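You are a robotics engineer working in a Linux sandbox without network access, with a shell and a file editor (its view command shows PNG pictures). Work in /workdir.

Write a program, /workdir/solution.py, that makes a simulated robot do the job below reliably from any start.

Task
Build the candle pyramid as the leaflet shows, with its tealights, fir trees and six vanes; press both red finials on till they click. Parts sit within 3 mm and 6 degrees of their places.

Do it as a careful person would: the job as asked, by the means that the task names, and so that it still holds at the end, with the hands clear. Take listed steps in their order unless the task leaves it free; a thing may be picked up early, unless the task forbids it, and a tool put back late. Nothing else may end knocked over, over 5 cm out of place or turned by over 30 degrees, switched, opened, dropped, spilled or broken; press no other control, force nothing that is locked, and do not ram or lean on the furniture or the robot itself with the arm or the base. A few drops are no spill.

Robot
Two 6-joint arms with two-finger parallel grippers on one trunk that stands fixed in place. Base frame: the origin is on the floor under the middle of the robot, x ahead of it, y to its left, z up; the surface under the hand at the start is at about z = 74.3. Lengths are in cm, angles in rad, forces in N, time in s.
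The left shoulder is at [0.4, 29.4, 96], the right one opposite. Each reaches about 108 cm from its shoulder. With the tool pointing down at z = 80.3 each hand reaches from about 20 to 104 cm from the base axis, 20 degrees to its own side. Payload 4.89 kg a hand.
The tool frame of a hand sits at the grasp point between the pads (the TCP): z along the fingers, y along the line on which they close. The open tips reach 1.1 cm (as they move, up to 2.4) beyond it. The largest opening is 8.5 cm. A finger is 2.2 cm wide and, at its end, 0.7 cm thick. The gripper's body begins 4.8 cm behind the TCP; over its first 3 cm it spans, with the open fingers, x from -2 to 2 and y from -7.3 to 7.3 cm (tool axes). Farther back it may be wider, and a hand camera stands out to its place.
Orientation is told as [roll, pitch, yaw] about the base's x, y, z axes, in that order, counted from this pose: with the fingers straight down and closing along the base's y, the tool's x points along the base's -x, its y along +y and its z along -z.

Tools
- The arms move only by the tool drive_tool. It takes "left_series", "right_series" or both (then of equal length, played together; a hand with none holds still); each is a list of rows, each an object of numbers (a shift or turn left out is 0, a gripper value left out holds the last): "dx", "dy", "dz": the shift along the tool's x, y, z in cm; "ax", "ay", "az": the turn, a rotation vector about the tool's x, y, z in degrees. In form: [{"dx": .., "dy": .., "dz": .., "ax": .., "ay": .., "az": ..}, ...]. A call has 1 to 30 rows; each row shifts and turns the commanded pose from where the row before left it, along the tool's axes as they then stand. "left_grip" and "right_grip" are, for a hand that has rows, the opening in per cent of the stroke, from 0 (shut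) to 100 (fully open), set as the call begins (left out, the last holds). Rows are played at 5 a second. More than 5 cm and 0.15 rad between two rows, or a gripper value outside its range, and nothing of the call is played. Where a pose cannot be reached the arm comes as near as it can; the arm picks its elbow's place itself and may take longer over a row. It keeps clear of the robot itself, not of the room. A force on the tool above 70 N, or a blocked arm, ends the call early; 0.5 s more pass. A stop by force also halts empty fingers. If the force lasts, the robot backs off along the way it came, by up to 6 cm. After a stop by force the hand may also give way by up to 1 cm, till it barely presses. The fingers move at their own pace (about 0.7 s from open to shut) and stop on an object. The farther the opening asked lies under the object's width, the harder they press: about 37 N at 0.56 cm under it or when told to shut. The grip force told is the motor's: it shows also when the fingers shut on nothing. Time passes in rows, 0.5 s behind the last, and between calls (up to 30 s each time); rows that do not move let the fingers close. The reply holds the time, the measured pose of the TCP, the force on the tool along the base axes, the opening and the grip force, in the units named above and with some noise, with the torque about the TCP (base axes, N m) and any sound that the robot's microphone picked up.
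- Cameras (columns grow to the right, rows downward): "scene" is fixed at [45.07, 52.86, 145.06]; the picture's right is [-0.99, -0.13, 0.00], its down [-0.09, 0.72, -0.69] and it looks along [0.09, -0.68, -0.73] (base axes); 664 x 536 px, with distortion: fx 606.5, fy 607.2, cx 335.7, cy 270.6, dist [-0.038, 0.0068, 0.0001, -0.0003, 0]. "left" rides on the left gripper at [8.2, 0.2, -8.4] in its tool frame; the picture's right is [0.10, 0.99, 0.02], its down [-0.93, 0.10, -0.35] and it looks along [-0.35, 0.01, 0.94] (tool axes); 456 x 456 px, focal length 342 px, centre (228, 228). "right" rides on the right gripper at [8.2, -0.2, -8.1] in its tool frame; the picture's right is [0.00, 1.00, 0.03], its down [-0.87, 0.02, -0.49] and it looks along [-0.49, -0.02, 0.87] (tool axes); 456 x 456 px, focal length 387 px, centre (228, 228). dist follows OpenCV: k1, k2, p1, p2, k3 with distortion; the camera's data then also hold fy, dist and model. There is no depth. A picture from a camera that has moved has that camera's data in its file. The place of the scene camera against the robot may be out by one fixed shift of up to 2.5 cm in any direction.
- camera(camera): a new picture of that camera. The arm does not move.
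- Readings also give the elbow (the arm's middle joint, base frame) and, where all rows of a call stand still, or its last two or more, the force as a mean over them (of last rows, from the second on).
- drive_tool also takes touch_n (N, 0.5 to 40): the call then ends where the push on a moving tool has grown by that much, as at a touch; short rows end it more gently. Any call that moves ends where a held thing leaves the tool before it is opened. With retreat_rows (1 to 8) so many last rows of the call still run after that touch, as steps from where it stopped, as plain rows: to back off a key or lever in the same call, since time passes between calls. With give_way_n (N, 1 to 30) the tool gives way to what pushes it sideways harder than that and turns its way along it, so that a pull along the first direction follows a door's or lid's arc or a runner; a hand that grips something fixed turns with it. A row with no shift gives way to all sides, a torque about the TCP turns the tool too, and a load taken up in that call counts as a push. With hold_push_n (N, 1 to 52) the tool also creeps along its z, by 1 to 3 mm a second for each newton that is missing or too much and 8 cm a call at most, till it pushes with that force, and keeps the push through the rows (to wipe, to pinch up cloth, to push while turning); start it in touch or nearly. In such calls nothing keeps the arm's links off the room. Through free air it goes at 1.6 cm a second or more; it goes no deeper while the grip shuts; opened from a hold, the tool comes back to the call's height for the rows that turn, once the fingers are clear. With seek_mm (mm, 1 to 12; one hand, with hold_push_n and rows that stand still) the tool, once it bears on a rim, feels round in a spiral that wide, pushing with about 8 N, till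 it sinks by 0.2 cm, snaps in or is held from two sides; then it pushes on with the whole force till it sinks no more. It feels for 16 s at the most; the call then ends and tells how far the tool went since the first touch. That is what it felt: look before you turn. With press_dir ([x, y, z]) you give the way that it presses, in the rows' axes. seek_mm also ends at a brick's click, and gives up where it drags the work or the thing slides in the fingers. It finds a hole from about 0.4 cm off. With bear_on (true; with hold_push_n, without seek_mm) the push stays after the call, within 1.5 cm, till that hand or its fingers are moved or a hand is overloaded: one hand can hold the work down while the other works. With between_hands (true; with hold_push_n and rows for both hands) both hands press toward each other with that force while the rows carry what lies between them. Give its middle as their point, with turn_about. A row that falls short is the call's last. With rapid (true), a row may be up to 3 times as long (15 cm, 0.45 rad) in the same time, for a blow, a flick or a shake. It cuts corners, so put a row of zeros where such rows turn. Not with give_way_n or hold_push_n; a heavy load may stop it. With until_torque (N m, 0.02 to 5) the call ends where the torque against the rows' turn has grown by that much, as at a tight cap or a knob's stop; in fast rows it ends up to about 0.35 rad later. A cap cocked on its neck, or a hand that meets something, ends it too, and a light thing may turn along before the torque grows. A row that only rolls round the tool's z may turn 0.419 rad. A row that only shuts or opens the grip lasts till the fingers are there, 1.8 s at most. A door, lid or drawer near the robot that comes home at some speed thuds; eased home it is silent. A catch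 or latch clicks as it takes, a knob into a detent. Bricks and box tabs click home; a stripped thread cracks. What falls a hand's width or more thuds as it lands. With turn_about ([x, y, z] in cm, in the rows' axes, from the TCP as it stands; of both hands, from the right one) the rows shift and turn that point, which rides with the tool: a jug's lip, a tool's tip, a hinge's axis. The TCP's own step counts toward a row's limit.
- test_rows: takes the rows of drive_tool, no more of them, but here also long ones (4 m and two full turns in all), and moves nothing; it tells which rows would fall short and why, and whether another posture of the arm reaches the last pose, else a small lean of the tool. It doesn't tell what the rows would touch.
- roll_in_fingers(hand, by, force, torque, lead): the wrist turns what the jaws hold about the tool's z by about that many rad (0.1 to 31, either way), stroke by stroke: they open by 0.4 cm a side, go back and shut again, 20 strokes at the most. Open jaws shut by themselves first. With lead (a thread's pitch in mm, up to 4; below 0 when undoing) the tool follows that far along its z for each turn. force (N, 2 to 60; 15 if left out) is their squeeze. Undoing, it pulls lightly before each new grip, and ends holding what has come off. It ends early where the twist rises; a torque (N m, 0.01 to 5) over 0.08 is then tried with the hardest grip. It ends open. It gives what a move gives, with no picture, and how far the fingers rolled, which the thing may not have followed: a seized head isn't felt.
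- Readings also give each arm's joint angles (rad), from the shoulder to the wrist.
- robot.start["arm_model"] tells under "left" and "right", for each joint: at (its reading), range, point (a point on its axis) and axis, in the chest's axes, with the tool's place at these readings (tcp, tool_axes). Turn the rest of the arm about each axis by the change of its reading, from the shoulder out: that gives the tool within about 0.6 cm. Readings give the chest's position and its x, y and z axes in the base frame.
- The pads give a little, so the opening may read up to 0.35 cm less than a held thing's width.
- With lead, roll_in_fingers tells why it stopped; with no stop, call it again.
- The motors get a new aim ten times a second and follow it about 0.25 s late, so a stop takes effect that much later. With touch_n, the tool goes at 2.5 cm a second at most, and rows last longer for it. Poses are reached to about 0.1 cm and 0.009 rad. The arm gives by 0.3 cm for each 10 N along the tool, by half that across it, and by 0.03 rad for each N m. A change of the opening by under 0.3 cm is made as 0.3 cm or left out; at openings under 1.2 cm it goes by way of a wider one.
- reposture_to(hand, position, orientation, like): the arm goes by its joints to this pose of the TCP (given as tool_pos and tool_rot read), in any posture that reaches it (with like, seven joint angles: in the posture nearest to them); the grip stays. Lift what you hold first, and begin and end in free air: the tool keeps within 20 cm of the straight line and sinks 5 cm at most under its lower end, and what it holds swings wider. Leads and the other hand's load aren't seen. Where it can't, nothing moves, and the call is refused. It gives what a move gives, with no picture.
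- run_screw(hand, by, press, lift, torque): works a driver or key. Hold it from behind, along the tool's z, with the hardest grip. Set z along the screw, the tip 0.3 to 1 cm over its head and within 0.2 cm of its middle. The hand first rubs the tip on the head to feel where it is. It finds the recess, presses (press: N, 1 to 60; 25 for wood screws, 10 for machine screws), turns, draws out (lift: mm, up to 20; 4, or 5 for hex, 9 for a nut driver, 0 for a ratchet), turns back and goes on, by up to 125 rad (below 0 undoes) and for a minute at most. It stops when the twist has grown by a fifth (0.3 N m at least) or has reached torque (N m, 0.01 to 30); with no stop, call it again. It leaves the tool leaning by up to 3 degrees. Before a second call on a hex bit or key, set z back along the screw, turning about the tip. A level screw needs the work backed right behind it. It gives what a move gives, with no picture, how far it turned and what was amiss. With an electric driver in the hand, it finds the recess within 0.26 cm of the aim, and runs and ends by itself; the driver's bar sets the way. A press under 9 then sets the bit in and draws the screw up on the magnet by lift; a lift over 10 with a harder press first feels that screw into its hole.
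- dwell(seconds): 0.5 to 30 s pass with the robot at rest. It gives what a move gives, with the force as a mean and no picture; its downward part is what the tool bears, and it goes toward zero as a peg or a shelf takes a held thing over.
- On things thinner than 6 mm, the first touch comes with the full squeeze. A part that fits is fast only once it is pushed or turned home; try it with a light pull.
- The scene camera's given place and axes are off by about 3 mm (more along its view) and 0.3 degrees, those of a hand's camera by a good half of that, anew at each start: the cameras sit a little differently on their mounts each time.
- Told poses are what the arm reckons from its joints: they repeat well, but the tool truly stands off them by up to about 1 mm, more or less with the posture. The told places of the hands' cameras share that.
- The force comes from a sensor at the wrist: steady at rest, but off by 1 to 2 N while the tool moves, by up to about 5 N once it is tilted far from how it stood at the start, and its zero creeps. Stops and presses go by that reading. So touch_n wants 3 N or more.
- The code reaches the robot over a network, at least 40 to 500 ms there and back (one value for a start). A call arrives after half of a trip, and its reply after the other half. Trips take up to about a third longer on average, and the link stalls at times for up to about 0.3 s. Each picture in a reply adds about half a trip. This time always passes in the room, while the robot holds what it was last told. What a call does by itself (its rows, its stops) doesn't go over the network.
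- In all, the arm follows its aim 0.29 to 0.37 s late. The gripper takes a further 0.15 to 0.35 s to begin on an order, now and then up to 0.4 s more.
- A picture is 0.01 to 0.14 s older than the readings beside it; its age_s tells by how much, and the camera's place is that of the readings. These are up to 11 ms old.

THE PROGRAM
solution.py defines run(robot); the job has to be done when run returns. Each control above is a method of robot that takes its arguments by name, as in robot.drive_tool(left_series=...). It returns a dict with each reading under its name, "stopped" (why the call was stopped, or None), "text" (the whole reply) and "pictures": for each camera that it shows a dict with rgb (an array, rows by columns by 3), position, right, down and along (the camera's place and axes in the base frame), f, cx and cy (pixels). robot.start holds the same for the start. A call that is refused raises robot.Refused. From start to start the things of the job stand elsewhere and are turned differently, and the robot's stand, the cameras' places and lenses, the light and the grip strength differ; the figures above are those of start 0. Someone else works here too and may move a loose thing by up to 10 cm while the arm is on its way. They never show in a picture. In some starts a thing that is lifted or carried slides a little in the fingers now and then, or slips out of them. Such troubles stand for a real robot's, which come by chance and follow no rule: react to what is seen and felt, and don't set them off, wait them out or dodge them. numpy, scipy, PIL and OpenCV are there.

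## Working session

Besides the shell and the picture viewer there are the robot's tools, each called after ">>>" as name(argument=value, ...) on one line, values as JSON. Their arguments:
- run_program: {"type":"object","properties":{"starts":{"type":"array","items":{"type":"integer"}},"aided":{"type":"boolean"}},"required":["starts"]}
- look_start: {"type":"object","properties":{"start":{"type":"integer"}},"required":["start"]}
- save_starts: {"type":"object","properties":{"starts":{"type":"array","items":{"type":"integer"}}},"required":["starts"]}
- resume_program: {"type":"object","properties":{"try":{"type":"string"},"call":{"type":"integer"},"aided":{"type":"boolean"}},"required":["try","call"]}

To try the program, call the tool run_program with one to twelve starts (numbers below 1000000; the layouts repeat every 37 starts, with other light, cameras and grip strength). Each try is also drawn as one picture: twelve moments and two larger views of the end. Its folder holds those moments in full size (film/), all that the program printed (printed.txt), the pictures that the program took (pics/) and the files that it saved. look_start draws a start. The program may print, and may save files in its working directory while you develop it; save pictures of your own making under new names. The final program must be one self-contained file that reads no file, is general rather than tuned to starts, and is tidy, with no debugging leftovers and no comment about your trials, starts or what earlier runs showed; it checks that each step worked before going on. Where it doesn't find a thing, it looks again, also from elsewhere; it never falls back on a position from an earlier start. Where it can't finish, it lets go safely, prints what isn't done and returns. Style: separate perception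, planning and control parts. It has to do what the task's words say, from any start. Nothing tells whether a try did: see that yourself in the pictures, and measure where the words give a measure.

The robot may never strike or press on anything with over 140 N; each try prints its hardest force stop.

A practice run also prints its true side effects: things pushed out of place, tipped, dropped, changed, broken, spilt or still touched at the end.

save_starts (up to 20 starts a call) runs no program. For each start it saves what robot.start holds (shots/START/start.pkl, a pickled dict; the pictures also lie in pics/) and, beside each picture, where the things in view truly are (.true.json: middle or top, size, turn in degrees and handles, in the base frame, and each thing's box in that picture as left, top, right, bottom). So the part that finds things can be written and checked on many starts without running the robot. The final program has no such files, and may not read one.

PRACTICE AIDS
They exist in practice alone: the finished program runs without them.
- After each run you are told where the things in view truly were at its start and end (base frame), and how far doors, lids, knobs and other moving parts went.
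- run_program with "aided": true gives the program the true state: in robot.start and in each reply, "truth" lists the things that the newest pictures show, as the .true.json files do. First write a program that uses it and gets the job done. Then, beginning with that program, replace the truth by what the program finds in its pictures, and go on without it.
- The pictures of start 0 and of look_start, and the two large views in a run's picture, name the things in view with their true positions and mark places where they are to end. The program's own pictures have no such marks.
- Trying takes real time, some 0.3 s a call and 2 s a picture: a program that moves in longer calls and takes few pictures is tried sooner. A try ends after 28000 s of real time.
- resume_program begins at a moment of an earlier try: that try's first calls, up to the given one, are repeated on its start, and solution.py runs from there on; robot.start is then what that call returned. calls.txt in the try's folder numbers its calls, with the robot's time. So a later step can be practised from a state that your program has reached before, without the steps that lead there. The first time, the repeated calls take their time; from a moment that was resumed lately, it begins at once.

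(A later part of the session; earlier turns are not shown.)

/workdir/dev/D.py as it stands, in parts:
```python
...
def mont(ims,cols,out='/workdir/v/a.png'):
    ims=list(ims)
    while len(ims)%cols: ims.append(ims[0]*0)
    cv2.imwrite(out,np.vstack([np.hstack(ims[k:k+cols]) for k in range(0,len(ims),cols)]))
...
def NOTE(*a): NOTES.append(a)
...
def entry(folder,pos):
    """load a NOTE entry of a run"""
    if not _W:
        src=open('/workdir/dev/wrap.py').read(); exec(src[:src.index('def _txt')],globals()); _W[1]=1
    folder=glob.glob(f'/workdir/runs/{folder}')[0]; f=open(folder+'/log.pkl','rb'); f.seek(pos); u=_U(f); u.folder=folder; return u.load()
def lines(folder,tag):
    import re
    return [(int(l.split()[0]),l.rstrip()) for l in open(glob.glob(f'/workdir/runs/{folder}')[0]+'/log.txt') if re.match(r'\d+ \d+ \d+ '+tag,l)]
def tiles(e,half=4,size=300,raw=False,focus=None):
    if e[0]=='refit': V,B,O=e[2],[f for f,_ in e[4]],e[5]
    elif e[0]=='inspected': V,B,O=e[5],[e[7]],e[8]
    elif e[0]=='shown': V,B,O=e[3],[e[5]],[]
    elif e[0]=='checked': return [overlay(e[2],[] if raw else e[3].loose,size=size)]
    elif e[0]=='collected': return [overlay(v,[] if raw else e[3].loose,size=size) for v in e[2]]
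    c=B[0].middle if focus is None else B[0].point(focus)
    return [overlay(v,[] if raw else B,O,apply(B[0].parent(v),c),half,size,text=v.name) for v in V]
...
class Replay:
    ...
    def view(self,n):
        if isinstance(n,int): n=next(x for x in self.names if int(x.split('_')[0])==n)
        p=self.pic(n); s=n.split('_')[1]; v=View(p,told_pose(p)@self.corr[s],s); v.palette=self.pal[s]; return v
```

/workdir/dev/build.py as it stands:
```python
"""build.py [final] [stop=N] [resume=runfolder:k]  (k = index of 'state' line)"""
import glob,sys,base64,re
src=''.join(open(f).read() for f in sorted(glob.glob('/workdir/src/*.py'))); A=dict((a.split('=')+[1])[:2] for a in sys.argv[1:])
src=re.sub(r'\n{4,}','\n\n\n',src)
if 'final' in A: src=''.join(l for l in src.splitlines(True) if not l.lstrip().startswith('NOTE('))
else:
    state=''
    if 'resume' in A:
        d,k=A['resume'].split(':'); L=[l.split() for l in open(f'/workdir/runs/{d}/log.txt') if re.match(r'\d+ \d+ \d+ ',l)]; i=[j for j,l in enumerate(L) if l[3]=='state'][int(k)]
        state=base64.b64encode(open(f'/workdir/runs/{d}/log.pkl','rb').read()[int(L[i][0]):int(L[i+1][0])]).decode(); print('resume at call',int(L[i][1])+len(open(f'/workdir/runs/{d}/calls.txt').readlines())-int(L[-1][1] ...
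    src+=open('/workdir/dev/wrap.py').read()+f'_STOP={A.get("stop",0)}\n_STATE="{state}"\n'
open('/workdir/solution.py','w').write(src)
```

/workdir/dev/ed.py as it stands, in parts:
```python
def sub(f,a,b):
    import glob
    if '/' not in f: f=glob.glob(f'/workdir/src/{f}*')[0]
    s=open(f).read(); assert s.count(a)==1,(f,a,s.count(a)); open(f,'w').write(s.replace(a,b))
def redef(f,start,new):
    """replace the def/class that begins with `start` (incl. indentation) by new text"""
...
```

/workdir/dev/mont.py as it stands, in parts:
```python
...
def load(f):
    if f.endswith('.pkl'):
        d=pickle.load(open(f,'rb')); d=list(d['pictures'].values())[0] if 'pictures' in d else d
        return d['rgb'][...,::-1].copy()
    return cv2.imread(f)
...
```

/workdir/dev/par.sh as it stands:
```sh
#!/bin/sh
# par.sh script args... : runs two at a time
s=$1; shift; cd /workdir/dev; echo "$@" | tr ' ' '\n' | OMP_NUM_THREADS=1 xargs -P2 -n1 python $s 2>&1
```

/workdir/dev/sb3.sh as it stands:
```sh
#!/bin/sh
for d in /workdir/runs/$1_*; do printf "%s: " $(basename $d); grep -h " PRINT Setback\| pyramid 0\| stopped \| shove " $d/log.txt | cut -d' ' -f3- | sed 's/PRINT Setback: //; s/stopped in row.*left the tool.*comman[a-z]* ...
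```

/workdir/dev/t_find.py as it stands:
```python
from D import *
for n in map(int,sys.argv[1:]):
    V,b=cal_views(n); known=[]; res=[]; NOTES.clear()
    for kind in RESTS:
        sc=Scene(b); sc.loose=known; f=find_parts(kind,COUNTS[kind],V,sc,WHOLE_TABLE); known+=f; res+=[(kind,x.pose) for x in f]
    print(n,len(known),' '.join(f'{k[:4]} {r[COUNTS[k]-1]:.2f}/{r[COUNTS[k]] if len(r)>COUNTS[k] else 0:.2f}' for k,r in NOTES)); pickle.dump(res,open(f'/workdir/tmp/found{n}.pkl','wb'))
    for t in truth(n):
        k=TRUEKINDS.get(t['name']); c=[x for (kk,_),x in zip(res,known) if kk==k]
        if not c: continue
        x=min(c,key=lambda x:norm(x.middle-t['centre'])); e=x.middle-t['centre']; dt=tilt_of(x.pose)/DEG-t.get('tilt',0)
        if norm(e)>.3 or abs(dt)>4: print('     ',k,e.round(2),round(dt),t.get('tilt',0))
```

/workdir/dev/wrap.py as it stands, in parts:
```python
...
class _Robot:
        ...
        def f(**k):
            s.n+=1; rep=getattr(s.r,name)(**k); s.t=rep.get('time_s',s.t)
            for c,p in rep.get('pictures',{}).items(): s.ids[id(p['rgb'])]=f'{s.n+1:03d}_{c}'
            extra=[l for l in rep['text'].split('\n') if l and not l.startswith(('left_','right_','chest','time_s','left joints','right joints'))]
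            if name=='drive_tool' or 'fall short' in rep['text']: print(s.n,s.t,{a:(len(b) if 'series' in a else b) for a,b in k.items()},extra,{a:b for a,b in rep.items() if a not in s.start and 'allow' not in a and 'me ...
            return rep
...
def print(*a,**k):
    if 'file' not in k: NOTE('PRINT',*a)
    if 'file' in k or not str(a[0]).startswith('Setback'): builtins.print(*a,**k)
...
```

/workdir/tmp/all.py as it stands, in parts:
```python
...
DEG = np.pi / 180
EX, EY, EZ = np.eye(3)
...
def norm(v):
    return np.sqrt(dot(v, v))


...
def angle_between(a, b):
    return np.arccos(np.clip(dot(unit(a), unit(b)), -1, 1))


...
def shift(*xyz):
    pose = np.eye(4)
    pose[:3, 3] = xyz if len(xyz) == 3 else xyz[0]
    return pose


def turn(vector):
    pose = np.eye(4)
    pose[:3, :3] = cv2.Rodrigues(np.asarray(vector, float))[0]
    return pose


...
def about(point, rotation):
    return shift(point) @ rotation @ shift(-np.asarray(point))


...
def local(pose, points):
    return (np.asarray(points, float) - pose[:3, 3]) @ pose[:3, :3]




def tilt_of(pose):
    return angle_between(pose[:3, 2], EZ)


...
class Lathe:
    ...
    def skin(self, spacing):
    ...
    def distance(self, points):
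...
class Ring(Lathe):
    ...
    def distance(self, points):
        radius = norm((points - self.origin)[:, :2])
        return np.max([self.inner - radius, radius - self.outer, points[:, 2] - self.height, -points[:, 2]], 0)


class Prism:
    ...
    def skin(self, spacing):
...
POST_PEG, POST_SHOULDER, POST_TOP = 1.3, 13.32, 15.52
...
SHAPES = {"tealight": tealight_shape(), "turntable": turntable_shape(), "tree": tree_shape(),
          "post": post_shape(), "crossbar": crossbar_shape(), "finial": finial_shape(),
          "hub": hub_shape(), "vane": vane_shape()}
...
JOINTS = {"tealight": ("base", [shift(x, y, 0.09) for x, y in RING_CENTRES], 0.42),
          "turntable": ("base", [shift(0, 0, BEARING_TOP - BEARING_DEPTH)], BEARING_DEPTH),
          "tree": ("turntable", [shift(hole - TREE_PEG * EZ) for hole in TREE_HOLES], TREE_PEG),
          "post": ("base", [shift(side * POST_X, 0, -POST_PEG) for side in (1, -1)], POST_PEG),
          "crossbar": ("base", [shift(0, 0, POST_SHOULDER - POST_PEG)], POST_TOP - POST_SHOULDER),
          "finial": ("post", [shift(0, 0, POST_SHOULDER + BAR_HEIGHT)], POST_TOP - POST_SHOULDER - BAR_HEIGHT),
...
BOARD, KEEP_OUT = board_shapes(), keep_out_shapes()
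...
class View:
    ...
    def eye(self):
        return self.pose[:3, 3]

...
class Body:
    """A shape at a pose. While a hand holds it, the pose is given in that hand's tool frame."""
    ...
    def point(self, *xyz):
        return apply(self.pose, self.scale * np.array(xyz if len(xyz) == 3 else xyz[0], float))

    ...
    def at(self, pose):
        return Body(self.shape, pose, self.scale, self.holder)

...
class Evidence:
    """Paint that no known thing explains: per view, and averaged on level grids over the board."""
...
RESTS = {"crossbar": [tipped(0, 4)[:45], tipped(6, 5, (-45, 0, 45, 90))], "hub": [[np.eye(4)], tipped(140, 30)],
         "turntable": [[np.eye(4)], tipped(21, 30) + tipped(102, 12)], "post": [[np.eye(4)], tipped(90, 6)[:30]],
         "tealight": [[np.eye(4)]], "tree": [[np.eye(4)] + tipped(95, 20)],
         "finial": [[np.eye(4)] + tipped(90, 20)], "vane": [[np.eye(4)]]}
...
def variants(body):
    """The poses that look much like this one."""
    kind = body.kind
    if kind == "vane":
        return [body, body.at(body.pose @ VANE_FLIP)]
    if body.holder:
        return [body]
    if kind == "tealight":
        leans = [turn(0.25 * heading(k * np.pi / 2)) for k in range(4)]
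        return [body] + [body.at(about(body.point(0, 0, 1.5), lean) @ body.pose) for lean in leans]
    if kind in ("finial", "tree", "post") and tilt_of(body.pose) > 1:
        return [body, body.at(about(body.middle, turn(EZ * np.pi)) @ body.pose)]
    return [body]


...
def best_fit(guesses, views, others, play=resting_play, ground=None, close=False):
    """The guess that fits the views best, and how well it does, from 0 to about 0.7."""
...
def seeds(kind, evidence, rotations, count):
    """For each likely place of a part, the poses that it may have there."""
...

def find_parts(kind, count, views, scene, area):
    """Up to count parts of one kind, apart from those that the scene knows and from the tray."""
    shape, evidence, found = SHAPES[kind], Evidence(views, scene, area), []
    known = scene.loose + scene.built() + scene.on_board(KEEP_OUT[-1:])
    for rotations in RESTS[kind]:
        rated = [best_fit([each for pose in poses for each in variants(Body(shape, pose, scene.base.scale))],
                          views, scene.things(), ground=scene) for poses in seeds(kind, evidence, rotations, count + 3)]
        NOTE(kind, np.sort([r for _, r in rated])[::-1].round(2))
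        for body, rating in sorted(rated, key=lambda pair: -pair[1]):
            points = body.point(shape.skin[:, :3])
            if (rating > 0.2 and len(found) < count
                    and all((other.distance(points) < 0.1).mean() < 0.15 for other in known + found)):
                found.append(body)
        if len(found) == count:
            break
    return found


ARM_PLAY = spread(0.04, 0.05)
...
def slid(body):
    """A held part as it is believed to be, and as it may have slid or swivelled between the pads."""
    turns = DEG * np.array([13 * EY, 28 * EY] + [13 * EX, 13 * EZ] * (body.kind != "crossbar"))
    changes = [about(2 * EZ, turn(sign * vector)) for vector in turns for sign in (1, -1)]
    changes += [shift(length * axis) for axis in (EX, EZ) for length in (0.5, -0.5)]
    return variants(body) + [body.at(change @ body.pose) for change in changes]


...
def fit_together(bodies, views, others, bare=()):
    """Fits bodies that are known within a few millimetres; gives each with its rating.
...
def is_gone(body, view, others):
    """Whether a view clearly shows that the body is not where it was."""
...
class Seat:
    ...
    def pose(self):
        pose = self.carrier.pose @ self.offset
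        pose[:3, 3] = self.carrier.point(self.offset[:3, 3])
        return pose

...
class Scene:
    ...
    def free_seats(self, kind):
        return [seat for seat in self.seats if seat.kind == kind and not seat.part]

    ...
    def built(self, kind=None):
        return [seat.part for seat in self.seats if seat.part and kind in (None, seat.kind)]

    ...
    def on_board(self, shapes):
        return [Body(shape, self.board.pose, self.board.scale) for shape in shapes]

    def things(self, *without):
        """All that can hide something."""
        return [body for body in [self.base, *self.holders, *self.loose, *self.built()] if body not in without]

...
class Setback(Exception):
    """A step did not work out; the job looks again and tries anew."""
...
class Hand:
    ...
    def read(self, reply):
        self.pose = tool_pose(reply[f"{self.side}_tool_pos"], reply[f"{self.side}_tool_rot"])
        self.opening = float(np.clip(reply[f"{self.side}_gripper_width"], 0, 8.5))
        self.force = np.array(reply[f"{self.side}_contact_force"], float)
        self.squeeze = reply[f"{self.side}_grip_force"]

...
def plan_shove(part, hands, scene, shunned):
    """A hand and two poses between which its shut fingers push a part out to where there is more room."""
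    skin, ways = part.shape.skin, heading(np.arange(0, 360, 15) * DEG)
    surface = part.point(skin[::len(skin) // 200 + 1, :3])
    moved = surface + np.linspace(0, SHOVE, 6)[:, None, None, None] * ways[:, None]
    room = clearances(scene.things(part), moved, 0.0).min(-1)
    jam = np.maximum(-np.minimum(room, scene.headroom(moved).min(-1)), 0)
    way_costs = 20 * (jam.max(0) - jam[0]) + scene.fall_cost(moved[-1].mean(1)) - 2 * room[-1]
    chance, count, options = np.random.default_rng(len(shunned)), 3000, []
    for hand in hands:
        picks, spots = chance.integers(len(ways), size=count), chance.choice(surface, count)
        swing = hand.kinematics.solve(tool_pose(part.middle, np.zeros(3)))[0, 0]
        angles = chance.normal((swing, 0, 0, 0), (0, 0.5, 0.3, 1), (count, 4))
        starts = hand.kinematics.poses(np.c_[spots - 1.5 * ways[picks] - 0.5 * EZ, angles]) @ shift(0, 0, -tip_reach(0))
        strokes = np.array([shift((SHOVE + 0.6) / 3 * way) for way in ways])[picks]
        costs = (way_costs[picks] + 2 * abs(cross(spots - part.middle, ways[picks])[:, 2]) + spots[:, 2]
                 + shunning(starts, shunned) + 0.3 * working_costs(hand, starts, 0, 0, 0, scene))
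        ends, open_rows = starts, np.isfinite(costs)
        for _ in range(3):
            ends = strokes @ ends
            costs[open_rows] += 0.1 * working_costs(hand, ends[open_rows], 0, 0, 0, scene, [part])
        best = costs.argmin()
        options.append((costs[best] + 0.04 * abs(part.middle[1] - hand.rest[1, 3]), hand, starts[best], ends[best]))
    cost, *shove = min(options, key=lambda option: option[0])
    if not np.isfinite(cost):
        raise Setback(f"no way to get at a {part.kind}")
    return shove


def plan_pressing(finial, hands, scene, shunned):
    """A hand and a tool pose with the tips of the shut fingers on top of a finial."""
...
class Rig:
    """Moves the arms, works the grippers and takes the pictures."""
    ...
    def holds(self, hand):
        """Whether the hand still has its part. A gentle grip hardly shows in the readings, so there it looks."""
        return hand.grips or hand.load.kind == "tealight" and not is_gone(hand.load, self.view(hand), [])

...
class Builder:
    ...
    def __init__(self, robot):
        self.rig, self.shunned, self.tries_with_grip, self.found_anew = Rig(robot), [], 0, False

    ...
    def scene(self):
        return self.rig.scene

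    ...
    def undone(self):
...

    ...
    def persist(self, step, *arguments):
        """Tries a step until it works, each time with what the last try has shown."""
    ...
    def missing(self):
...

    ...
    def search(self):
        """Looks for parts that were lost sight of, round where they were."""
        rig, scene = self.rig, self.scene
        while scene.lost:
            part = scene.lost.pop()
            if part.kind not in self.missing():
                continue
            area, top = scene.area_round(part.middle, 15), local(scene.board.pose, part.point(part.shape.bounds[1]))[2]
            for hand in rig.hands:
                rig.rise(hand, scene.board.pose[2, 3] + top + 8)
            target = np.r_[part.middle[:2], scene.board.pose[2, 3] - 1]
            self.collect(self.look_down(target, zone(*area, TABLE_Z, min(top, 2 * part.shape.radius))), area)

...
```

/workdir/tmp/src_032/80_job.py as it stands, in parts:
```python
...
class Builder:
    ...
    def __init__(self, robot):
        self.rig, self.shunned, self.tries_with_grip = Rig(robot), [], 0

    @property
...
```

```bash
cd /workdir/dev && cat > /workdir/tmp/a.py <<'E'
exec(open('D.py').read())
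R='040_start1244'
ims=[]
e=entry(R,434715); ims+=tiles(e,11,330)
e=entry(R,441685); ims+=tiles(e,11,330)
e=entry(R,457676); ims+=tiles(e,11,330)
e=entry(R,494156); ims+=tiles(e,11,330)[:1]
mont(ims,4)
E
OMP_NUM_THREADS=1 python /workdir/tmp/a.py; grep -H " stopped .*left the tool" ../runs/0[234]*/log.txt | awk '$NF>0.5 && $(NF-1)>0.1 {print $1,$3,$(NF-1),$NF}'; sed -n 236,246p ../runs/040_start1244/calls.txt | cut -c1-250
```

```text
../runs/021_start25/log.txt:88430 105 3.76 2.10
../runs/021_start6/log.txt:1858601 1673 0.85 2.30
../runs/021_start7/log.txt:1616931 1337 0.96 1.10
../runs/022_start25/log.txt:248098 210 3.76 2.40
../runs/023_start6/log.txt:246616 243 3.60 1.60
../runs/023_start6/log.txt:247280 249 3.57 7.00
../runs/024_start27/log.txt:326693 288 3.63 3.50
../runs/024_start29/log.txt:1725395 1346 0.86 0.70
../runs/024_start32/log.txt:88512 110 3.76 2.40
../runs/027_start28/log.txt:2021897 1911 2.16 1.10
../runs/028_start25/log.txt:1900069 1620 2.56 4.90
../runs/035_start452/log.txt:434406 369 0.51 13.10
../runs/038_start1021/log.txt:433535 373 0.53 5.10
../runs/040_start1249/log.txt:905832 845 1.13 1.70
236 437.2 s drive_tool
237 438.5 s drive_tool
238 440.1 s drive_tool
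239 441.4 s drive_tool
240 442.0 s test_rows
241 446.1 s drive_tool
242 446.7 s camera
243 447.0 s test_rows
244 450.6 s drive_tool
245 451.1 s camera
246 451.4 s test_rows
```

View /workdir/v/a.png

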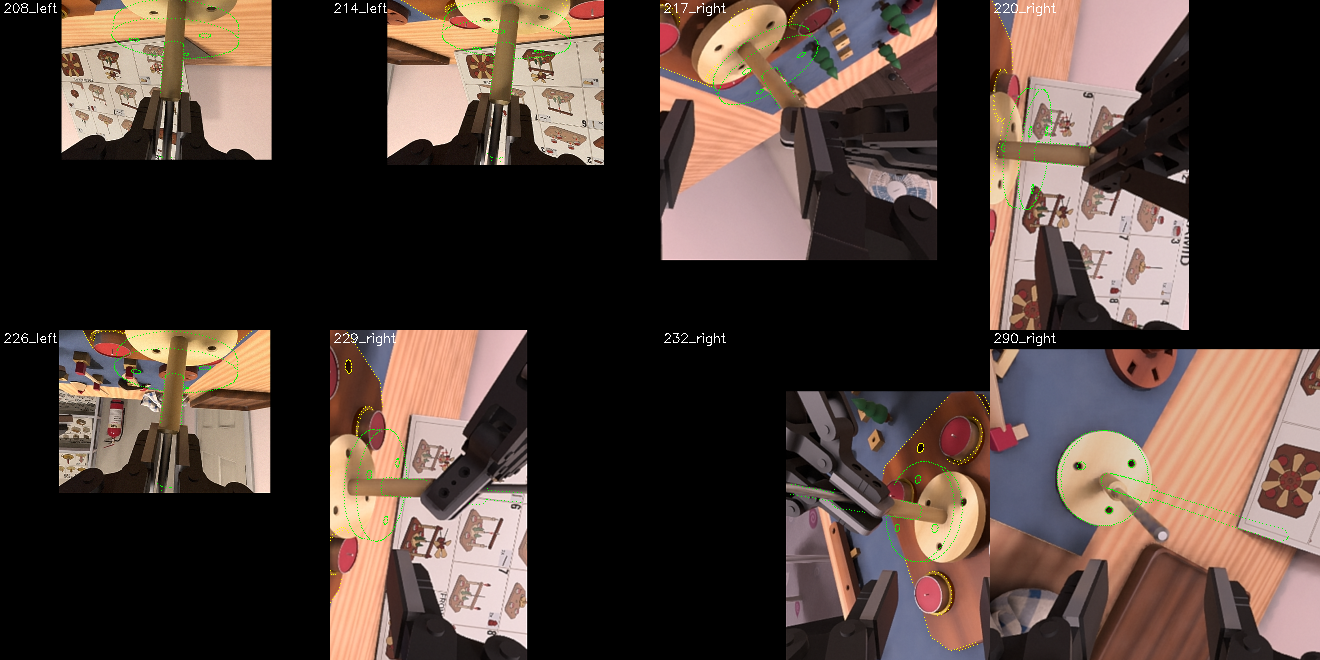

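```bash
cd /workdir/dev && cp -r ../src ../tmp/src_040 && cat ed.py && cat > e.py <<'E'
from ed import *
sub('40','''    if body.holder:
        return [body]
    if kind == "tealight":''','''    if kind == "post" and (body.holder or tilt_of(body.pose) > 1):
        end_for_end = about(body.scale * (POST_PEG + POST_SHOULDER) / 2 * EZ, turn(EX * np.pi))
        return [body.at(body.pose @ shift(0, 0, along) @ flip)
                for flip in (np.eye(4), end_for_end) for along in (0, -0.9, 0.9)]
    if body.holder:
        return [body]
    if kind == "tealight":''')
sub('40','''kind in ("finial", "tree", "post") and tilt_of''','''kind in ("finial", "tree") and tilt_of''')
redef('40','find_parts','''def find_parts(kind, count, views, scene, area):
    """Up to count parts of one kind, apart from those that the scene knows and from the tray."""
    shape, evidence, rated = SHAPES[kind], Evidence(views, scene, area), []
    known = scene.loose + scene.built() + scene.on_board(KEEP_OUT[-1:])
    for rotations in RESTS[kind]:
        rated += [best_fit([each for pose in poses for each in variants(Body(shape, pose, scene.base.scale))],
                           views, scene.things(), ground=scene) for poses in seeds(kind, evidence, rotations, count + 3)]
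        NOTE(kind, np.sort([r for _, r in rated])[::-1].round(2))
        found = {}
        for body, rating in sorted(rated, key=lambda pair: -pair[1]):
            points = body.point(shape.skin[:, :3])
            if (rating > 0.2 and len(found) < count
                    and all((other.distance(points) < 0.1).mean() < 0.15 for other in [*known, *found])):
                found[body] = rating
        if len(found) == count and min(found.values()) > 0.33:
            break
    return list(found)
''')
sub('42','''    return variants(body) + [body.at(change @ body.pose) for change in changes]''',
'''    changes += [shift(-sag * body.pose[:3, 2]) for sag in (1.1, 1.8, 2.5) if body.kind in ("turntable", "post")]
    return variants(body) + [body.at(change @ body.pose) for change in changes]''')
sub('70','''        return hand.grips or hand.load.kind == "tealight" and not is_gone(hand.load, self.view(hand), [])''',
'''        if hand.load.kind == "tealight":
            return hand.grips or not is_gone(hand.load, self.view(hand), [])
        return hand.grips and hand.squeeze > 4''')
sub('80','''        self.rig, self.shunned, self.tries_with_grip, self.found_anew = Rig(robot), [], 0, False''',
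'''        self.rig, self.shunned, self.tries_with_grip = Rig(robot), [], 0
        self.found_anew = self.searched = False''')
sub('80','''        for _ in range(3):
            for kind in JOINTS:
                while self.scene.free_seats(kind):
                    NOTE("state", self)
                    self.persist(self.install, kind)
                if kind == "finial":
                    self.persist(self.secure_finials)
            self.persist(self.audit)
            if not self.undone():
                return
        raise Setback("the pyramid does not pass its last check")
''','''        for wary in 5 * [True] + 3 * [False]:
            self.assemble(wary)
            self.persist(self.audit)
            if not self.undone():
                return
        raise Setback("the pyramid does not pass its last check")

    def assemble(self, wary):
        """Goes through the leaflet's steps. If wary, it pauses after a part went astray: that may have hit others."""
        self.searched = False
        for kind in JOINTS:
            while self.scene.free_seats(kind):
                NOTE("state", self)
                self.persist(self.install, kind)
                if wary and self.searched:
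                    return
            if kind == "finial":
                self.persist(self.secure_finials)
''')
sub('80','''            part = scene.lost.pop()
            if part.kind not in self.missing():''','''            part, self.searched = scene.lost.pop(), True
            if part.kind not in self.missing():''')
E
python e.py && cat > /workdir/tmp/a.py <<'E'
exec(open('D.py').read())
for R,P in (('040_start1244',(441685,457676)),('040_start1249',(993660,1003560))):
  for pos in P:
    e=entry(R,pos); V,b,O=e[2],e[3][0],e[5]+[e[3][1]]
    g,r=best_fit(slid(b),V,O,close_play,close=True); f=fit_together([g,e[3][1]],V,e[5])
    print(R,pos,r,[x[1] for x in f],local(b.pose,f[0][0].pose[:3,3]),angle_between(b.pose[:3,2],f[0][0].pose[:3,2])/DEG)
e=entry('040_start1249',969001); g,r=best_fit(variants(e[6]),e[5],e[8],close=True); print(r,angle_between(e[6].pose[:3,2],g.pose[:3,2])/DEG)
for R in sorted(os.listdir('/workdir/runs')):
    if not os.path.exists(f'/workdir/runs/{R}/log.pkl') or int(R[:3])<37: continue
    out=[]
    for tag in ('refit post .*base','refit turntable .*base'):
      for pos,l in lines(R,tag)[:4]:
        e=entry(R,pos); V,b,O=e[2],e[3][0],e[5]+[e[3][1]]
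        if not b.holder: continue
        g,r=best_fit(slid(b),V,O,close_play,close=True); f=fit_together([g,e[3][1]],V,e[5])
        out.append('%s %.2f>%.2f d%.2f'%(b.kind[:2],e[4][0][1],f[0][1],norm(f[0][0].pose[:3,3]-e[4][0][0].pose[:3,3])))
    print(R,out)
E
OMP_NUM_THREADS=1 python /workdir/tmp/a.py
```

```text
def sub(f,a,b):
    import glob
    if '/' not in f: f=glob.glob(f'/workdir/src/{f}*')[0]
    s=open(f).read(); assert s.count(a)==1,(f,a,s.count(a)); open(f,'w').write(s.replace(a,b))
def redef(f,start,new):
    """replace the def/class that begins with `start` (incl. indentation) by new text"""
    import glob,re
    if '/' not in f: f=glob.glob(f'/workdir/src/{f}*')[0]
    L=open(f).read().split('\n'); idx=[i for i,l in enumerate(L) if l.startswith(start)]; assert len(idx)==1,(start,idx)
    i=idx[0]; ind=len(start)-len(start.lstrip()); j=i+1
    while j<len(L) and (not L[j].strip() or len(L[j])-len(L[j].lstrip())>ind): j+=1
    while not L[j-1].strip(): j-=1
    open(f,'w').write('\n'.join(L[:i]+(new.strip('\n').split('\n') if new else [])+L[j:]))Traceback (most recent call last):
  File "/workdir/dev/e.py", line 12, in <module>
    redef('40','find_parts','''def find_parts(kind, count, views, scene, area):
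    ~~~~~^^^^^^^^^^^^^^^^^^^^^^^^^^^^^^^^^^^^^^^^^^^^^^^^^^^^^^^^^^^^^^^^^^^^^^
        """Up to count parts of one kind, apart from those that the scene knows and from the tray."""
        ^^^^^^^^^^^^^^^^^^^^^^^^^^^^^^^^^^^^^^^^^^^^^^^^^^^^^^^^^^^^^^^^^^^^^^^^^^^^^^^^^^^^^^^^^^^^^
    ...<14 lines>...
        return list(found)
        ^^^^^^^^^^^^^^^^^^
    ''')
    ^^^^
  File "/workdir/dev/ed.py", line 9, in redef
    L=open(f).read().split('\n'); idx=[i for i,l in enumerate(L) if l.startswith(start)]; assert len(idx)==1,(start,idx)
                                                                                                 ^^^^^^^^^^^
AssertionError: ('find_parts', [])
```

```bash
cd /workdir/dev && cp ../tmp/src_040/*.py ../src/ && sed -i "s/redef('40','find_parts'/redef('40','def find_parts'/" e.py && python e.py && cat > /workdir/tmp/a.py <<'E'
exec(open('D.py').read())
for R,P in (('040_start1244',(441685,457676)),('040_start1249',(993660,1003560))):
  for pos in P:
    e=entry(R,pos); V,b,O=e[2],e[3][0],e[5]+[e[3][1]]
    g,r=best_fit(slid(b),V,O,close_play,close=True); f=fit_together([g,e[3][1]],V,e[5])
    print(R,pos,round(r,2),[round(x[1],2) for x in f],local(b.pose,f[0][0].pose[:3,3]),angle_between(b.pose[:3,2],f[0][0].pose[:3,2])/DEG)
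e=entry('040_start1249',969001); g,r=best_fit(variants(e[6]),e[5],e[8],close=True); print(r,angle_between(e[6].pose[:3,2],g.pose[:3,2])/DEG)
for R in sorted(os.listdir('/workdir/runs')):
    if not os.path.exists(f'/workdir/runs/{R}/log.pkl') or int(R[:3])<37: continue
    out=[]
    for tag in ('refit post .*base','refit turntable .*base'):
      for pos,l in lines(R,tag)[:4]:
        e=entry(R,pos); V,b,O=e[2],e[3][0],e[5]+[e[3][1]]
        if not b.holder: continue
        g,r=best_fit(slid(b),V,O,close_play,close=True); f=fit_together([g,e[3][1]],V,e[5])
        out.append('%s %.2f>%.2f d%.2f'%(b.kind[:2],e[4][0][1],f[0][1],norm(f[0][0].pose[:3,3]-e[4][0][0].pose[:3,3])))
    print(R,out)
E
OMP_NUM_THREADS=1 python /workdir/tmp/a.py
```

```text
040_start1244 441685 0.55 [np.float64(0.62), np.float64(0.58)] [ 0.93  0.59 -3.  ] 6.625056811367578
040_start1244 457676 0.57 [np.float64(0.63), np.float64(0.6)] [ 0.93  0.62 -2.98] 6.631985296523711
040_start1249 993660 0.31 [np.float64(0.54), np.float64(0.45)] [ 0.46  0.13 14.32] 177.66186222773786
040_start1249 1003560 0.27 [np.float64(0.52), np.float64(0.45)] [ 0.06  0.01 14.4 ] 179.48428807030635
0.4941421825671245 179.68794043166477
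037_start1001 ['po 0.46>0.46 d0.00', 'po 0.49>0.49 d0.00', 'tu 0.52>0.52 d0.00']
037_start1016 ['po 0.51>0.51 d0.00', 'po 0.51>0.51 d0.00', 'tu 0.54>0.54 d0.00']
037_start111 ['po 0.45>0.45 d0.00', 'po 0.47>0.46 d0.00', 'tu 0.57>0.57 d0.00']
037_start223 ['po 0.48>0.48 d0.00', 'po 0.52>0.52 d0.00', 'tu 0.57>0.57 d0.00']
037_start336 ['po 0.49>0.49 d0.00', 'po 0.50>0.50 d0.00', 'tu 0.58>0.58 d0.00']
037_start793 ['po 0.53>0.53 d0.00', 'po 0.53>0.53 d0.00', 'tu 0.61>0.61 d0.00']
038_start1021 ['po 0.41>0.41 d0.00', 'po 0.44>0.44 d0.00', 'po 0.43>0.43 d0.00', 'tu 0.12>0.27 d2.50', 'tu 0.57>0.57 d0.00']
038_start1131 ['po 0.50>0.50 d0.00', 'po 0.50>0.50 d0.00', 'tu 0.61>0.61 d0.00']
038_start1135 ['tu 0.45>0.45 d0.00']
038_start1244 ['po 0.51>0.51 d0.00', 'po 0.53>0.53 d0.00', 'tu 0.59>0.59 d0.00']
038_start1356 ['po 0.53>0.53 d0.00', 'po 0.52>0.52 d0.00', 'tu 0.54>0.54 d0.00']
038_start906 ['po 0.48>0.48 d0.00', 'po 0.48>0.48 d0.00', 'tu 0.60>0.60 d0.00']
040_start1135 ['po 0.36>0.36 d0.00', 'po 0.38>0.38 d0.00', 'tu 0.48>0.48 d0.00']
040_start1244 ['po 0.52>0.52 d0.00', 'po 0.50>0.50 d0.00', 'tu 0.11>0.62 d3.00', 'tu 0.11>0.63 d2.91', 'tu 0.52>0.52 d0.00']
040_start1249 ['po 0.45>0.45 d0.00', 'po 0.06>0.06 d0.00', 'tu 0.54>0.54 d0.00']
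040_start1472 ['po 0.48>0.48 d0.00', 'po 0.50>0.50 d0.00', 'tu 0.57>0.57 d0.00']
040_start1584 ['po 0.45>0.45 d0.00', 'po 0.50>0.50 d0.00', 'tu 0.60>0.60 d0.00']
040_start1697 ['po 0.50>0.50 d0.00', 'po 0.52>0.52 d0.00', 'tu 0.58>0.58 d0.00']
```

```bash
cd /workdir/dev && cat > e.py <<'E'
from ed import *
sub('42','''    changes += [shift(-sag * body.pose[:3, 2]) for sag in (1.1, 1.8, 2.5) if body.kind in ("turntable", "post")]
''','''    if body.kind in ("turntable", "post"):
        changes += [shift(-sag * body.pose[:3, 2]) for sag in np.arange(1.2, 6, 0.8)]
''')
E
python e.py && cat > /workdir/tmp/a.py <<'E'
exec(open('D.py').read())
for R in ('038_start1021','035_start452','040_start1244'):
      out=[]
      for pos,l in lines(R,'refit turntable .*base')[:4]:
        e=entry(R,pos); V,b,O=e[2],e[3][0],e[5]+[e[3][1]]
        if not b.holder: continue
        g,r=best_fit(slid(b),V,O,close_play,close=True); f=fit_together([g,e[3][1]],V,e[5])
        out.append('%s %.2f>%.2f d%.2f'%(b.kind[:2],e[4][0][1],f[0][1],norm(f[0][0].pose[:3,3]-e[4][0][0].pose[:3,3])))
      print(R,out)
E
OMP_NUM_THREADS=1 python /workdir/tmp/a.py; time ./par.sh t_find.py 0 1 4 12 2>&1 | cut -c1-250 | tail -20; ./par.sh dry2.py 4 17 2>&1 | tail -4 | cut -c1-200; cd .. && python dev/build.py
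```

```text
038_start1021 ['tu 0.12>0.55 d3.44', 'tu 0.57>0.57 d0.00']
035_start452 ['tu 0.08>0.08 d0.00', 'tu 0.08>0.08 d0.01', 'tu 0.08>0.07 d0.01', 'tu 0.51>0.51 d0.00']
040_start1244 ['tu 0.11>0.62 d3.01', 'tu 0.11>0.63 d2.91', 'tu 0.52>0.52 d0.00']
1 20 cros 0.70/0.24 hub 0.70/0.16 turn 0.68/0.12 post 0.44/0.12 teal 0.42/0.10 tree 0.43/0.03 fini 0.58/0.29 vane 0.46/0.05
0 20 cros 0.57/0.10 hub 0.59/0.07 turn 0.53/0.06 post 0.26/0.09 post 0.26/0.10 teal 0.33/0.13 tree 0.32/0.03 fini 0.54/0.20 vane 0.32/0.04
      vane [0.11 0.09 0.06] 8 101
4 20 cros 0.59/0.24 hub 0.61/0.16 turn 0.69/0.10 post 0.47/0.13 teal 0.42/0.13 tree 0.45/0.04 fini 0.64/0.24 vane 0.47/0.05
      tealight [0.03 0.06 0.31] 13 0
12 20 cros 0.75/0.23 hub 0.69/0.15 turn 0.70/0.05 post 0.35/0.07 teal 0.49/0.12 tree 0.41/0.03 fini 0.23/0.20 vane 0.31/0.11
17 built 20 sim 1250 cpu 129 turns 4 {}
   tiers [178, 0, 0] rows 838
4 built 20 sim 1291 cpu 142 turns 4 {}
   tiers [184, 0, 0] rows 1024
real	0m28.848s
user	0m53.672s
sys	0m1.143s
```

>>> run_program(starts=[1249,1244,1365,1810,1478,2003])

```text
start 1249: the program ran to its end; ended at 2116 s after 986 calls; force stops 0; side effects: none; picture: runs/041_start1249/film.png
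truly, at the start (base frame, cm): red tealight middle [46.0, -8.3, 75.1], turned 39.0 degrees; red tealight middle [43.4, -14.2, 75.1], turned 117.0 degrees; red tealight middle [43.9, -27.0, 75.1], turned -63.0 degrees; turntable with spindle middle [64.6, 1.4, 84.2], turned -99.0 degrees; green fir tree middle [49.8, -0.2, 77.3], turned -109.0 degrees; green fir tree middle [58.6, 5.7, 77.3], turned -23.0 degrees; green fir tree middle [66.4, 22.3, 76.5], turned 36.0 degrees; turned post middle [65.9, 9.7, 82.0], turned -99.0 degrees; turned post middle [66.8, 15.3, 82.0], turned -99.0 degrees; brown crossbar middle [38.5, -16.6, 75.6], turned 88.0 degrees; slotted vane hub middle [60.2, -47.0, 76.2], turned -62.0 degrees; wooden vane middle [37.6, -39.4, 75.0], turned 86.0 degrees; wooden vane middle [29.6, -49.8, 74.7], turned 168.0 degrees; wooden vane middle [43.9, -35.8, 76.0], turned -99.0 degrees; wooden vane middle [38.3, -54.4, 74.8], turned -105.0 degrees; wooden vane middle [51.2, -36.9, 76.0], turned -99.0 degrees
truly, at the end (base frame, cm): red tealight middle [52.2, -23.0, 77.0], turned -5.0 degrees; red tealight middle [61.6, -24.5, 77.0], turned 102.0 degrees; red tealight middle [53.9, -11.5, 77.0], turned -143.0 degrees; red tealight middle [63.4, -13.0, 77.0], turned -76.0 degrees; turntable with spindle middle [57.9, -18.0, 85.0], turned -153.0 degrees; green fir tree middle [56.4, -20.2, 79.9], turned -103.0 degrees; green fir tree middle [60.5, -18.2, 79.9], turned -169.0 degrees; green fir tree middle [56.7, -15.7, 79.9], turned -33.0 degrees; turned post middle [59.2, -8.8, 82.4], turned -137.0 degrees; turned post middle [56.4, -27.3, 82.4], turned -122.0 degrees; brown crossbar middle [57.8, -18.0, 88.4], turned 81.0 degrees; slotted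 vane hub middle [57.9, -18.0, 94.5], turned 141.0 degrees; wooden vane middle [58.8, -12.3, 94.2], turned 81.0 degrees; wooden vane middle [63.3, -16.0, 94.2], turned 21.0 degrees; wooden vane middle [56.9, -23.8, 94.2], turned -99.0 degrees; wooden vane middle [53.4, -14.4, 94.2], turned 141.0 degrees
The pyramid is built.

start 1244: the program ran to its end; ended at 1831 s after 966 calls; force stops 0; side effects: none; picture: runs/041_start1244/film.png
truly, at the start (base frame, cm): red tealight middle [61.5, 18.5, 76.0], turned 117.0 degrees; red tealight middle [63.1, 12.0, 76.0], turned 27.0 degrees; red tealight middle [52.4, -4.6, 75.1], turned 43.0 degrees; red tealight middle [63.4, -4.5, 76.0], turned -106.0 degrees; turntable with spindle middle [77.6, 28.5, 84.9], turned -83.0 degrees; green fir tree middle [60.7, 25.7, 78.1], turned 168.0 degrees; green fir tree middle [70.6, 25.6, 78.1], turned 10.0 degrees; green fir tree middle [59.4, 40.5, 78.1], turned -69.0 degrees; turned post middle [76.6, 36.8, 82.7], turned -128.0 degrees; turned post middle [75.9, 42.3, 82.7], turned -83.0 degrees; brown crossbar middle [56.3, 6.9, 76.5], turned 97.0 degrees; slotted vane hub middle [83.2, -10.0, 77.1], turned -83.0 degrees; wooden vane middle [55.4, -33.8, 75.4], turned -103.0 degrees; wooden vane middle [63.9, -31.7, 75.4], turned 88.0 degrees; wooden vane middle [67.9, -12.3, 76.8], turned -83.0 degrees; wooden vane middle [69.3, -23.8, 76.8], turned -83.0 degrees
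truly, at the end (base frame, cm): red tealight middle [81.7, 3.2, 77.8], turned 101.0 degrees; red tealight middle [80.3, 14.6, 77.8], turned -2.0 degrees; red tealight middle [72.4, 2.1, 77.8], turned 58.0 degrees; red tealight middle [71.0, 13.4, 77.8], turned -76.0 degrees; turntable with spindle middle [76.3, 8.3, 85.8], turned -88.0 degrees; green fir tree middle [77.5, 10.6, 80.7], turned 74.0 degrees; green fir tree middle [77.6, 6.1, 80.7], turned 81.0 degrees; green fir tree middle [73.8, 8.2, 80.7], turned -105.0 degrees; turned post middle [75.2, 17.5, 83.2], turned -166.0 degrees; turned post middle [77.5, -0.9, 83.2], turned -122.0 degrees; brown crossbar middle [76.3, 8.4, 89.1], turned 97.0 degrees; slotted vane hub middle [76.3, 8.3, 95.1], turned 112.0 degrees; wooden vane middle [82.0, 7.6, 94.8], turned -7.0 degrees; wooden vane middle [78.5, 3.0, 94.8], turned -68.0 degrees; wooden vane middle [74.1, 13.7, 94.8], turned 112.0 degrees; wooden vane middle [72.8, 3.8, 94.8], turned -128.0 degrees
The pyramid is built.

start 1365: the program ran to its end; ended at 2284 s after 1056 calls; force stops 0; side effects: none; picture: runs/041_start1365/film.png
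truly, at the start (base frame, cm): red tealight middle [63.5, 3.8, 75.0], turned 121.0 degrees; red tealight middle [62.7, 10.8, 75.0], turned -138.0 degrees; red tealight middle [53.9, -9.9, 74.1], turned -1.0 degrees; red tealight middle [51.2, 3.0, 74.1], turned 91.0 degrees; turntable with spindle middle [77.6, 18.8, 84.1], turned -78.0 degrees; green fir tree middle [62.6, 19.6, 77.2], turned -157.0 degrees; green fir tree middle [67.4, 16.0, 77.2], turned 166.0 degrees; green fir tree middle [58.3, 23.7, 77.2], turned 103.0 degrees; turned post middle [75.8, 27.0, 81.8], turned -78.0 degrees; turned post middle [72.3, 32.7, 81.7], turned 38.0 degrees; brown crossbar middle [59.2, -5.8, 75.5], turned 102.0 degrees; slotted vane hub middle [87.1, -36.7, 76.1], turned -49.0 degrees; wooden vane middle [61.8, -28.6, 74.5], turned -172.0 degrees; wooden vane middle [67.1, -36.2, 75.9], turned -78.0 degrees; wooden vane middle [71.7, -23.2, 75.9], turned -78.0 degrees; wooden vane middle [74.2, -34.6, 75.9], turned -78.0 degrees
truly, at the end (base frame, cm): red tealight middle [81.6, 5.0, 76.9], turned 148.0 degrees; red tealight middle [74.8, -8.4, 76.9], turned -154.0 degrees; red tealight middle [84.1, -6.4, 76.9], turned 0.0 degrees; red tealight middle [72.2, 2.9, 76.9], turned 120.0 degrees; turntable with spindle middle [78.2, -1.7, 84.9], turned 179.0 degrees; green fir tree middle [75.9, -3.0, 79.8], turned 173.0 degrees; green fir tree middle [80.4, -3.1, 79.8], turned 47.0 degrees; green fir tree middle [78.2, 0.9, 79.8], turned 31.0 degrees; turned post middle [80.2, -10.9, 82.3], turned -110.0 degrees; turned post middle [76.2, 7.4, 82.3], turned 24.0 degrees; brown crossbar middle [78.3, -1.7, 88.2], turned 102.0 degrees; slotted vane hub middle [78.2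, -1.7, 94.4], turned 114.0 degrees; wooden vane middle [80.5, -7.0, 94.0], turned -66.0 degrees; wooden vane middle [84.0, -2.3, 94.0], turned -6.0 degrees; wooden vane middle [75.8, 3.6, 94.0], turned 114.0 degrees; wooden vane middle [81.6, 3.0, 94.0], turned 54.0 degrees
The pyramid is built.

start 1810: the program ran to its end; ended at 1759 s after 964 calls; force stops 0; side effects: none; picture: runs/041_start1810/film.png
truly, at the start (base frame, cm): red tealight middle [59.9, 18.6, 76.3], turned -19.0 degrees; red tealight middle [65.9, -2.9, 76.3], turned -40.0 degrees; red tealight middle [55.5, -11.2, 75.8], turned -129.0 degrees; red tealight middle [50.3, 7.4, 75.4], turned -30.0 degrees; turntable with spindle middle [77.8, 18.8, 85.5], turned -75.0 degrees; green fir tree middle [66.5, 8.4, 78.5], turned -52.0 degrees; green fir tree middle [71.1, 15.9, 78.5], turned -99.0 degrees; green fir tree middle [65.1, 37.5, 77.7], turned 0.0 degrees; turned post middle [75.6, 27.0, 83.2], turned 80.0 degrees; turned post middle [74.2, 32.5, 83.2], turned -113.0 degrees; brown crossbar middle [61.4, -7.8, 76.8], turned 99.0 degrees; slotted vane hub middle [88.9, -19.5, 77.4], turned -75.0 degrees; wooden vane middle [66.9, -28.5, 76.5], turned -124.0 degrees; wooden vane middle [84.7, -43.9, 75.4], turned -32.0 degrees; wooden vane middle [73.7, -24.0, 77.2], turned -75.0 degrees; wooden vane middle [71.3, -40.3, 76.5], turned 144.0 degrees
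truly, at the end (base frame, cm): red tealight middle [76.2, -8.8, 78.2], turned -38.0 degrees; red tealight middle [73.2, 2.5, 78.2], turned 18.0 degrees; red tealight middle [85.6, -6.4, 78.2], turned -131.0 degrees; red tealight middle [82.6, 5.0, 78.2], turned -28.0 degrees; turntable with spindle middle [79.4, -1.9, 86.3], turned -153.0 degrees; green fir tree middle [78.0, -4.2, 81.2], turned -40.0 degrees; green fir tree middle [82.0, -2.1, 81.2], turned 109.0 degrees; green fir tree middle [78.1, 0.4, 81.2], turned -78.0 degrees; turned post middle [81.8, -11.1, 83.7], turned 49.0 degrees; turned post middle [77.0, 7.3, 83.7], turned -128.0 degrees; brown crossbar middle [79.4, -1.9, 89.7], turned 105.0 degrees; slotted vane hub middle [79.4, -2.0, 95.9], turned 12.0 degrees; wooden vane middle [77.6, -7.6, 95.5], turned -108.0 degrees; wooden vane middle [75.4, 2.4, 95.6], turned 132.0 degrees; wooden vane middle [83.3, -6.3, 95.5], turned -48.0 degrees; wooden vane middle [85.1, -0.7, 95.6], turned 12.0 degrees
The pyramid is built.

start 1478: the program ran to its end; ended at 1771 s after 933 calls; force stops 0; side effects: none; picture: runs/041_start1478/film.png
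truly, at the start (base frame, cm): red tealight middle [49.7, 16.5, 75.6], turned 106.0 degrees; red tealight middle [52.8, 7.6, 75.6], turned 3.0 degrees; red tealight middle [52.1, 2.1, 75.6], turned 154.0 degrees; red tealight middle [44.8, -5.8, 75.6], turned -97.0 degrees; turntable with spindle middle [67.2, 29.8, 85.1], turned -81.0 degrees; green fir tree middle [53.8, 28.4, 77.9], turned -18.0 degrees; green fir tree middle [48.6, 22.6, 77.9], turned -113.0 degrees; green fir tree middle [57.6, 35.3, 77.9], turned 100.0 degrees; turned post middle [65.9, 38.5, 82.8], turned -81.0 degrees; turned post middle [65.0, 44.3, 82.8], turned -81.0 degrees; brown crossbar middle [46.4, 5.1, 76.1], turned 99.0 degrees; slotted vane hub middle [77.4, -21.3, 76.8], turned -99.0 degrees; wooden vane middle [51.1, -14.5, 75.9], turned 69.0 degrees; wooden vane middle [50.2, -32.1, 76.1], turned 122.0 degrees; wooden vane middle [58.4, -13.9, 76.5], turned -81.0 degrees; wooden vane middle [60.3, -26.1, 76.5], turned -81.0 degrees
truly, at the end (base frame, cm): red tealight middle [72.5, 3.1, 77.5], turned 105.0 degrees; red tealight middle [60.7, 13.5, 77.5], turned 63.0 degrees; red tealight middle [62.5, 1.4, 77.5], turned 109.0 degrees; red tealight middle [70.6, 15.0, 77.5], turned -82.0 degrees; turntable with spindle middle [66.6, 8.2, 86.0], turned -140.0 degrees; green fir tree middle [65.6, 5.7, 80.6], turned 26.0 degrees; green fir tree middle [69.3, 8.6, 80.6], turned 172.0 degrees; green fir tree middle [64.9, 10.3, 80.6], turned 42.0 degrees; turned post middle [65.1, 18.0, 83.2], turned -117.0 degrees; turned post middle [68.1, -1.4, 83.2], turned -118.0 degrees; brown crossbar middle [66.6, 8.3, 89.5], turned 99.0 degrees; slotted vane hub middle [66.6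, 8.2, 95.9], turned 126.0 degrees; wooden vane middle [70.2, 3.3, 95.6], turned -54.0 degrees; wooden vane middle [69.2, 13.8, 95.6], turned 66.0 degrees; wooden vane middle [60.5, 7.7, 95.6], turned -174.0 degrees; wooden vane middle [63.1, 13.2, 95.6], turned 126.0 degrees
The pyramid is built.

start 2003: the program ran to its end; ended at 2240 s after 1041 calls; force stops 0; side effects: none; picture: runs/041_start2003/film.png
truly, at the start (base frame, cm): red tealight middle [37.9, 8.9, 76.0], turned -50.0 degrees; red tealight middle [38.7, -0.2, 76.0], turned 138.0 degrees; red tealight middle [25.0, 9.5, 75.6], turned -116.0 degrees; red tealight middle [37.5, -13.4, 76.0], turned 18.0 degrees; turntable with spindle middle [53.7, 21.3, 85.5], turned -85.0 degrees; green fir tree middle [37.4, 15.6, 78.3], turned -24.0 degrees; green fir tree middle [44.9, 22.6, 78.3], turned -17.0 degrees; green fir tree middle [52.0, 43.8, 77.4], turned -68.0 degrees; turned post middle [52.9, 30.0, 83.2], turned -85.0 degrees; turned post middle [52.4, 35.9, 83.2], turned 65.0 degrees; brown crossbar middle [31.4, -0.9, 76.6], turned 96.0 degrees; slotted vane hub middle [61.7, -28.8, 77.2], turned 62.0 degrees; wooden vane middle [50.4, -28.0, 76.2], turned 177.0 degrees; wooden vane middle [36.6, -36.2, 76.1], turned -63.0 degrees; wooden vane middle [37.1, -21.0, 76.3], turned 75.0 degrees; wooden vane middle [29.7, -22.2, 75.8], turned 107.0 degrees
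truly, at the end (base frame, cm): red tealight middle [57.3, -5.6, 78.0], turned -36.0 degrees; red tealight middle [47.5, -6.5, 78.0], turned 81.0 degrees; red tealight middle [46.3, 5.6, 78.0], turned -73.0 degrees; red tealight middle [56.2, 6.4, 78.0], turned 18.0 degrees; turntable with spindle middle [51.8, 0.0, 86.4], turned -135.0 degrees; green fir tree middle [51.1, -2.6, 81.1], turned -15.0 degrees; green fir tree middle [54.4, 0.6, 81.1], turned 38.0 degrees; green fir tree middle [49.9, 1.9, 81.1], turned -43.0 degrees; turned post middle [50.9, 9.8, 83.6], turned -125.0 degrees; turned post middle [52.7, -9.7, 83.6], turned 10.0 degrees; brown crossbar middle [51.8, 0.0, 89.8], turned 95.0 degrees; slotted vane hub middle [51.8, -0.1, 96.2], turned -103.0 degrees; wooden vane middle [56.3, -4.2, 95.9], turned -43.0 degrees; wooden vane middle [47.4, 4.1, 95.9], turned 137.0 degrees; wooden vane middle [46.0, -1.8, 95.9], turned -163.0 degrees; wooden vane middle [53.2, 5.8, 95.9], turned 77.0 degrees
The pyramid is built.
```

```bash
cd /workdir && dev/sb3.sh 041
```

```text
041_start1244: 1647 stopped stopped in row 7 (right hand): the held thing left the to|1647 a vane slipped out of the fingers.|
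041_start1249: 1897 no place to hand the vane over.|1897 no place to hand the vane over.|1897 no place to hand the vane over.|
041_start1365: 1023 stopped slide 1.00 0.10|1023 a finial slipped out of the fingers.|2135 the vane is not over its place.|2150 the hub is not clearly seen in its place.|2173 pyramid 0.60 [-0.02 -0.05 -0.00]|
041_start1478: 
041_start1810: 
041_start2003: 1105 the finial needs another grip.|1448 stopped stopped in row 6 (right hand): the held thing left the to|1448 a vane slipped out of the fingers.|
```

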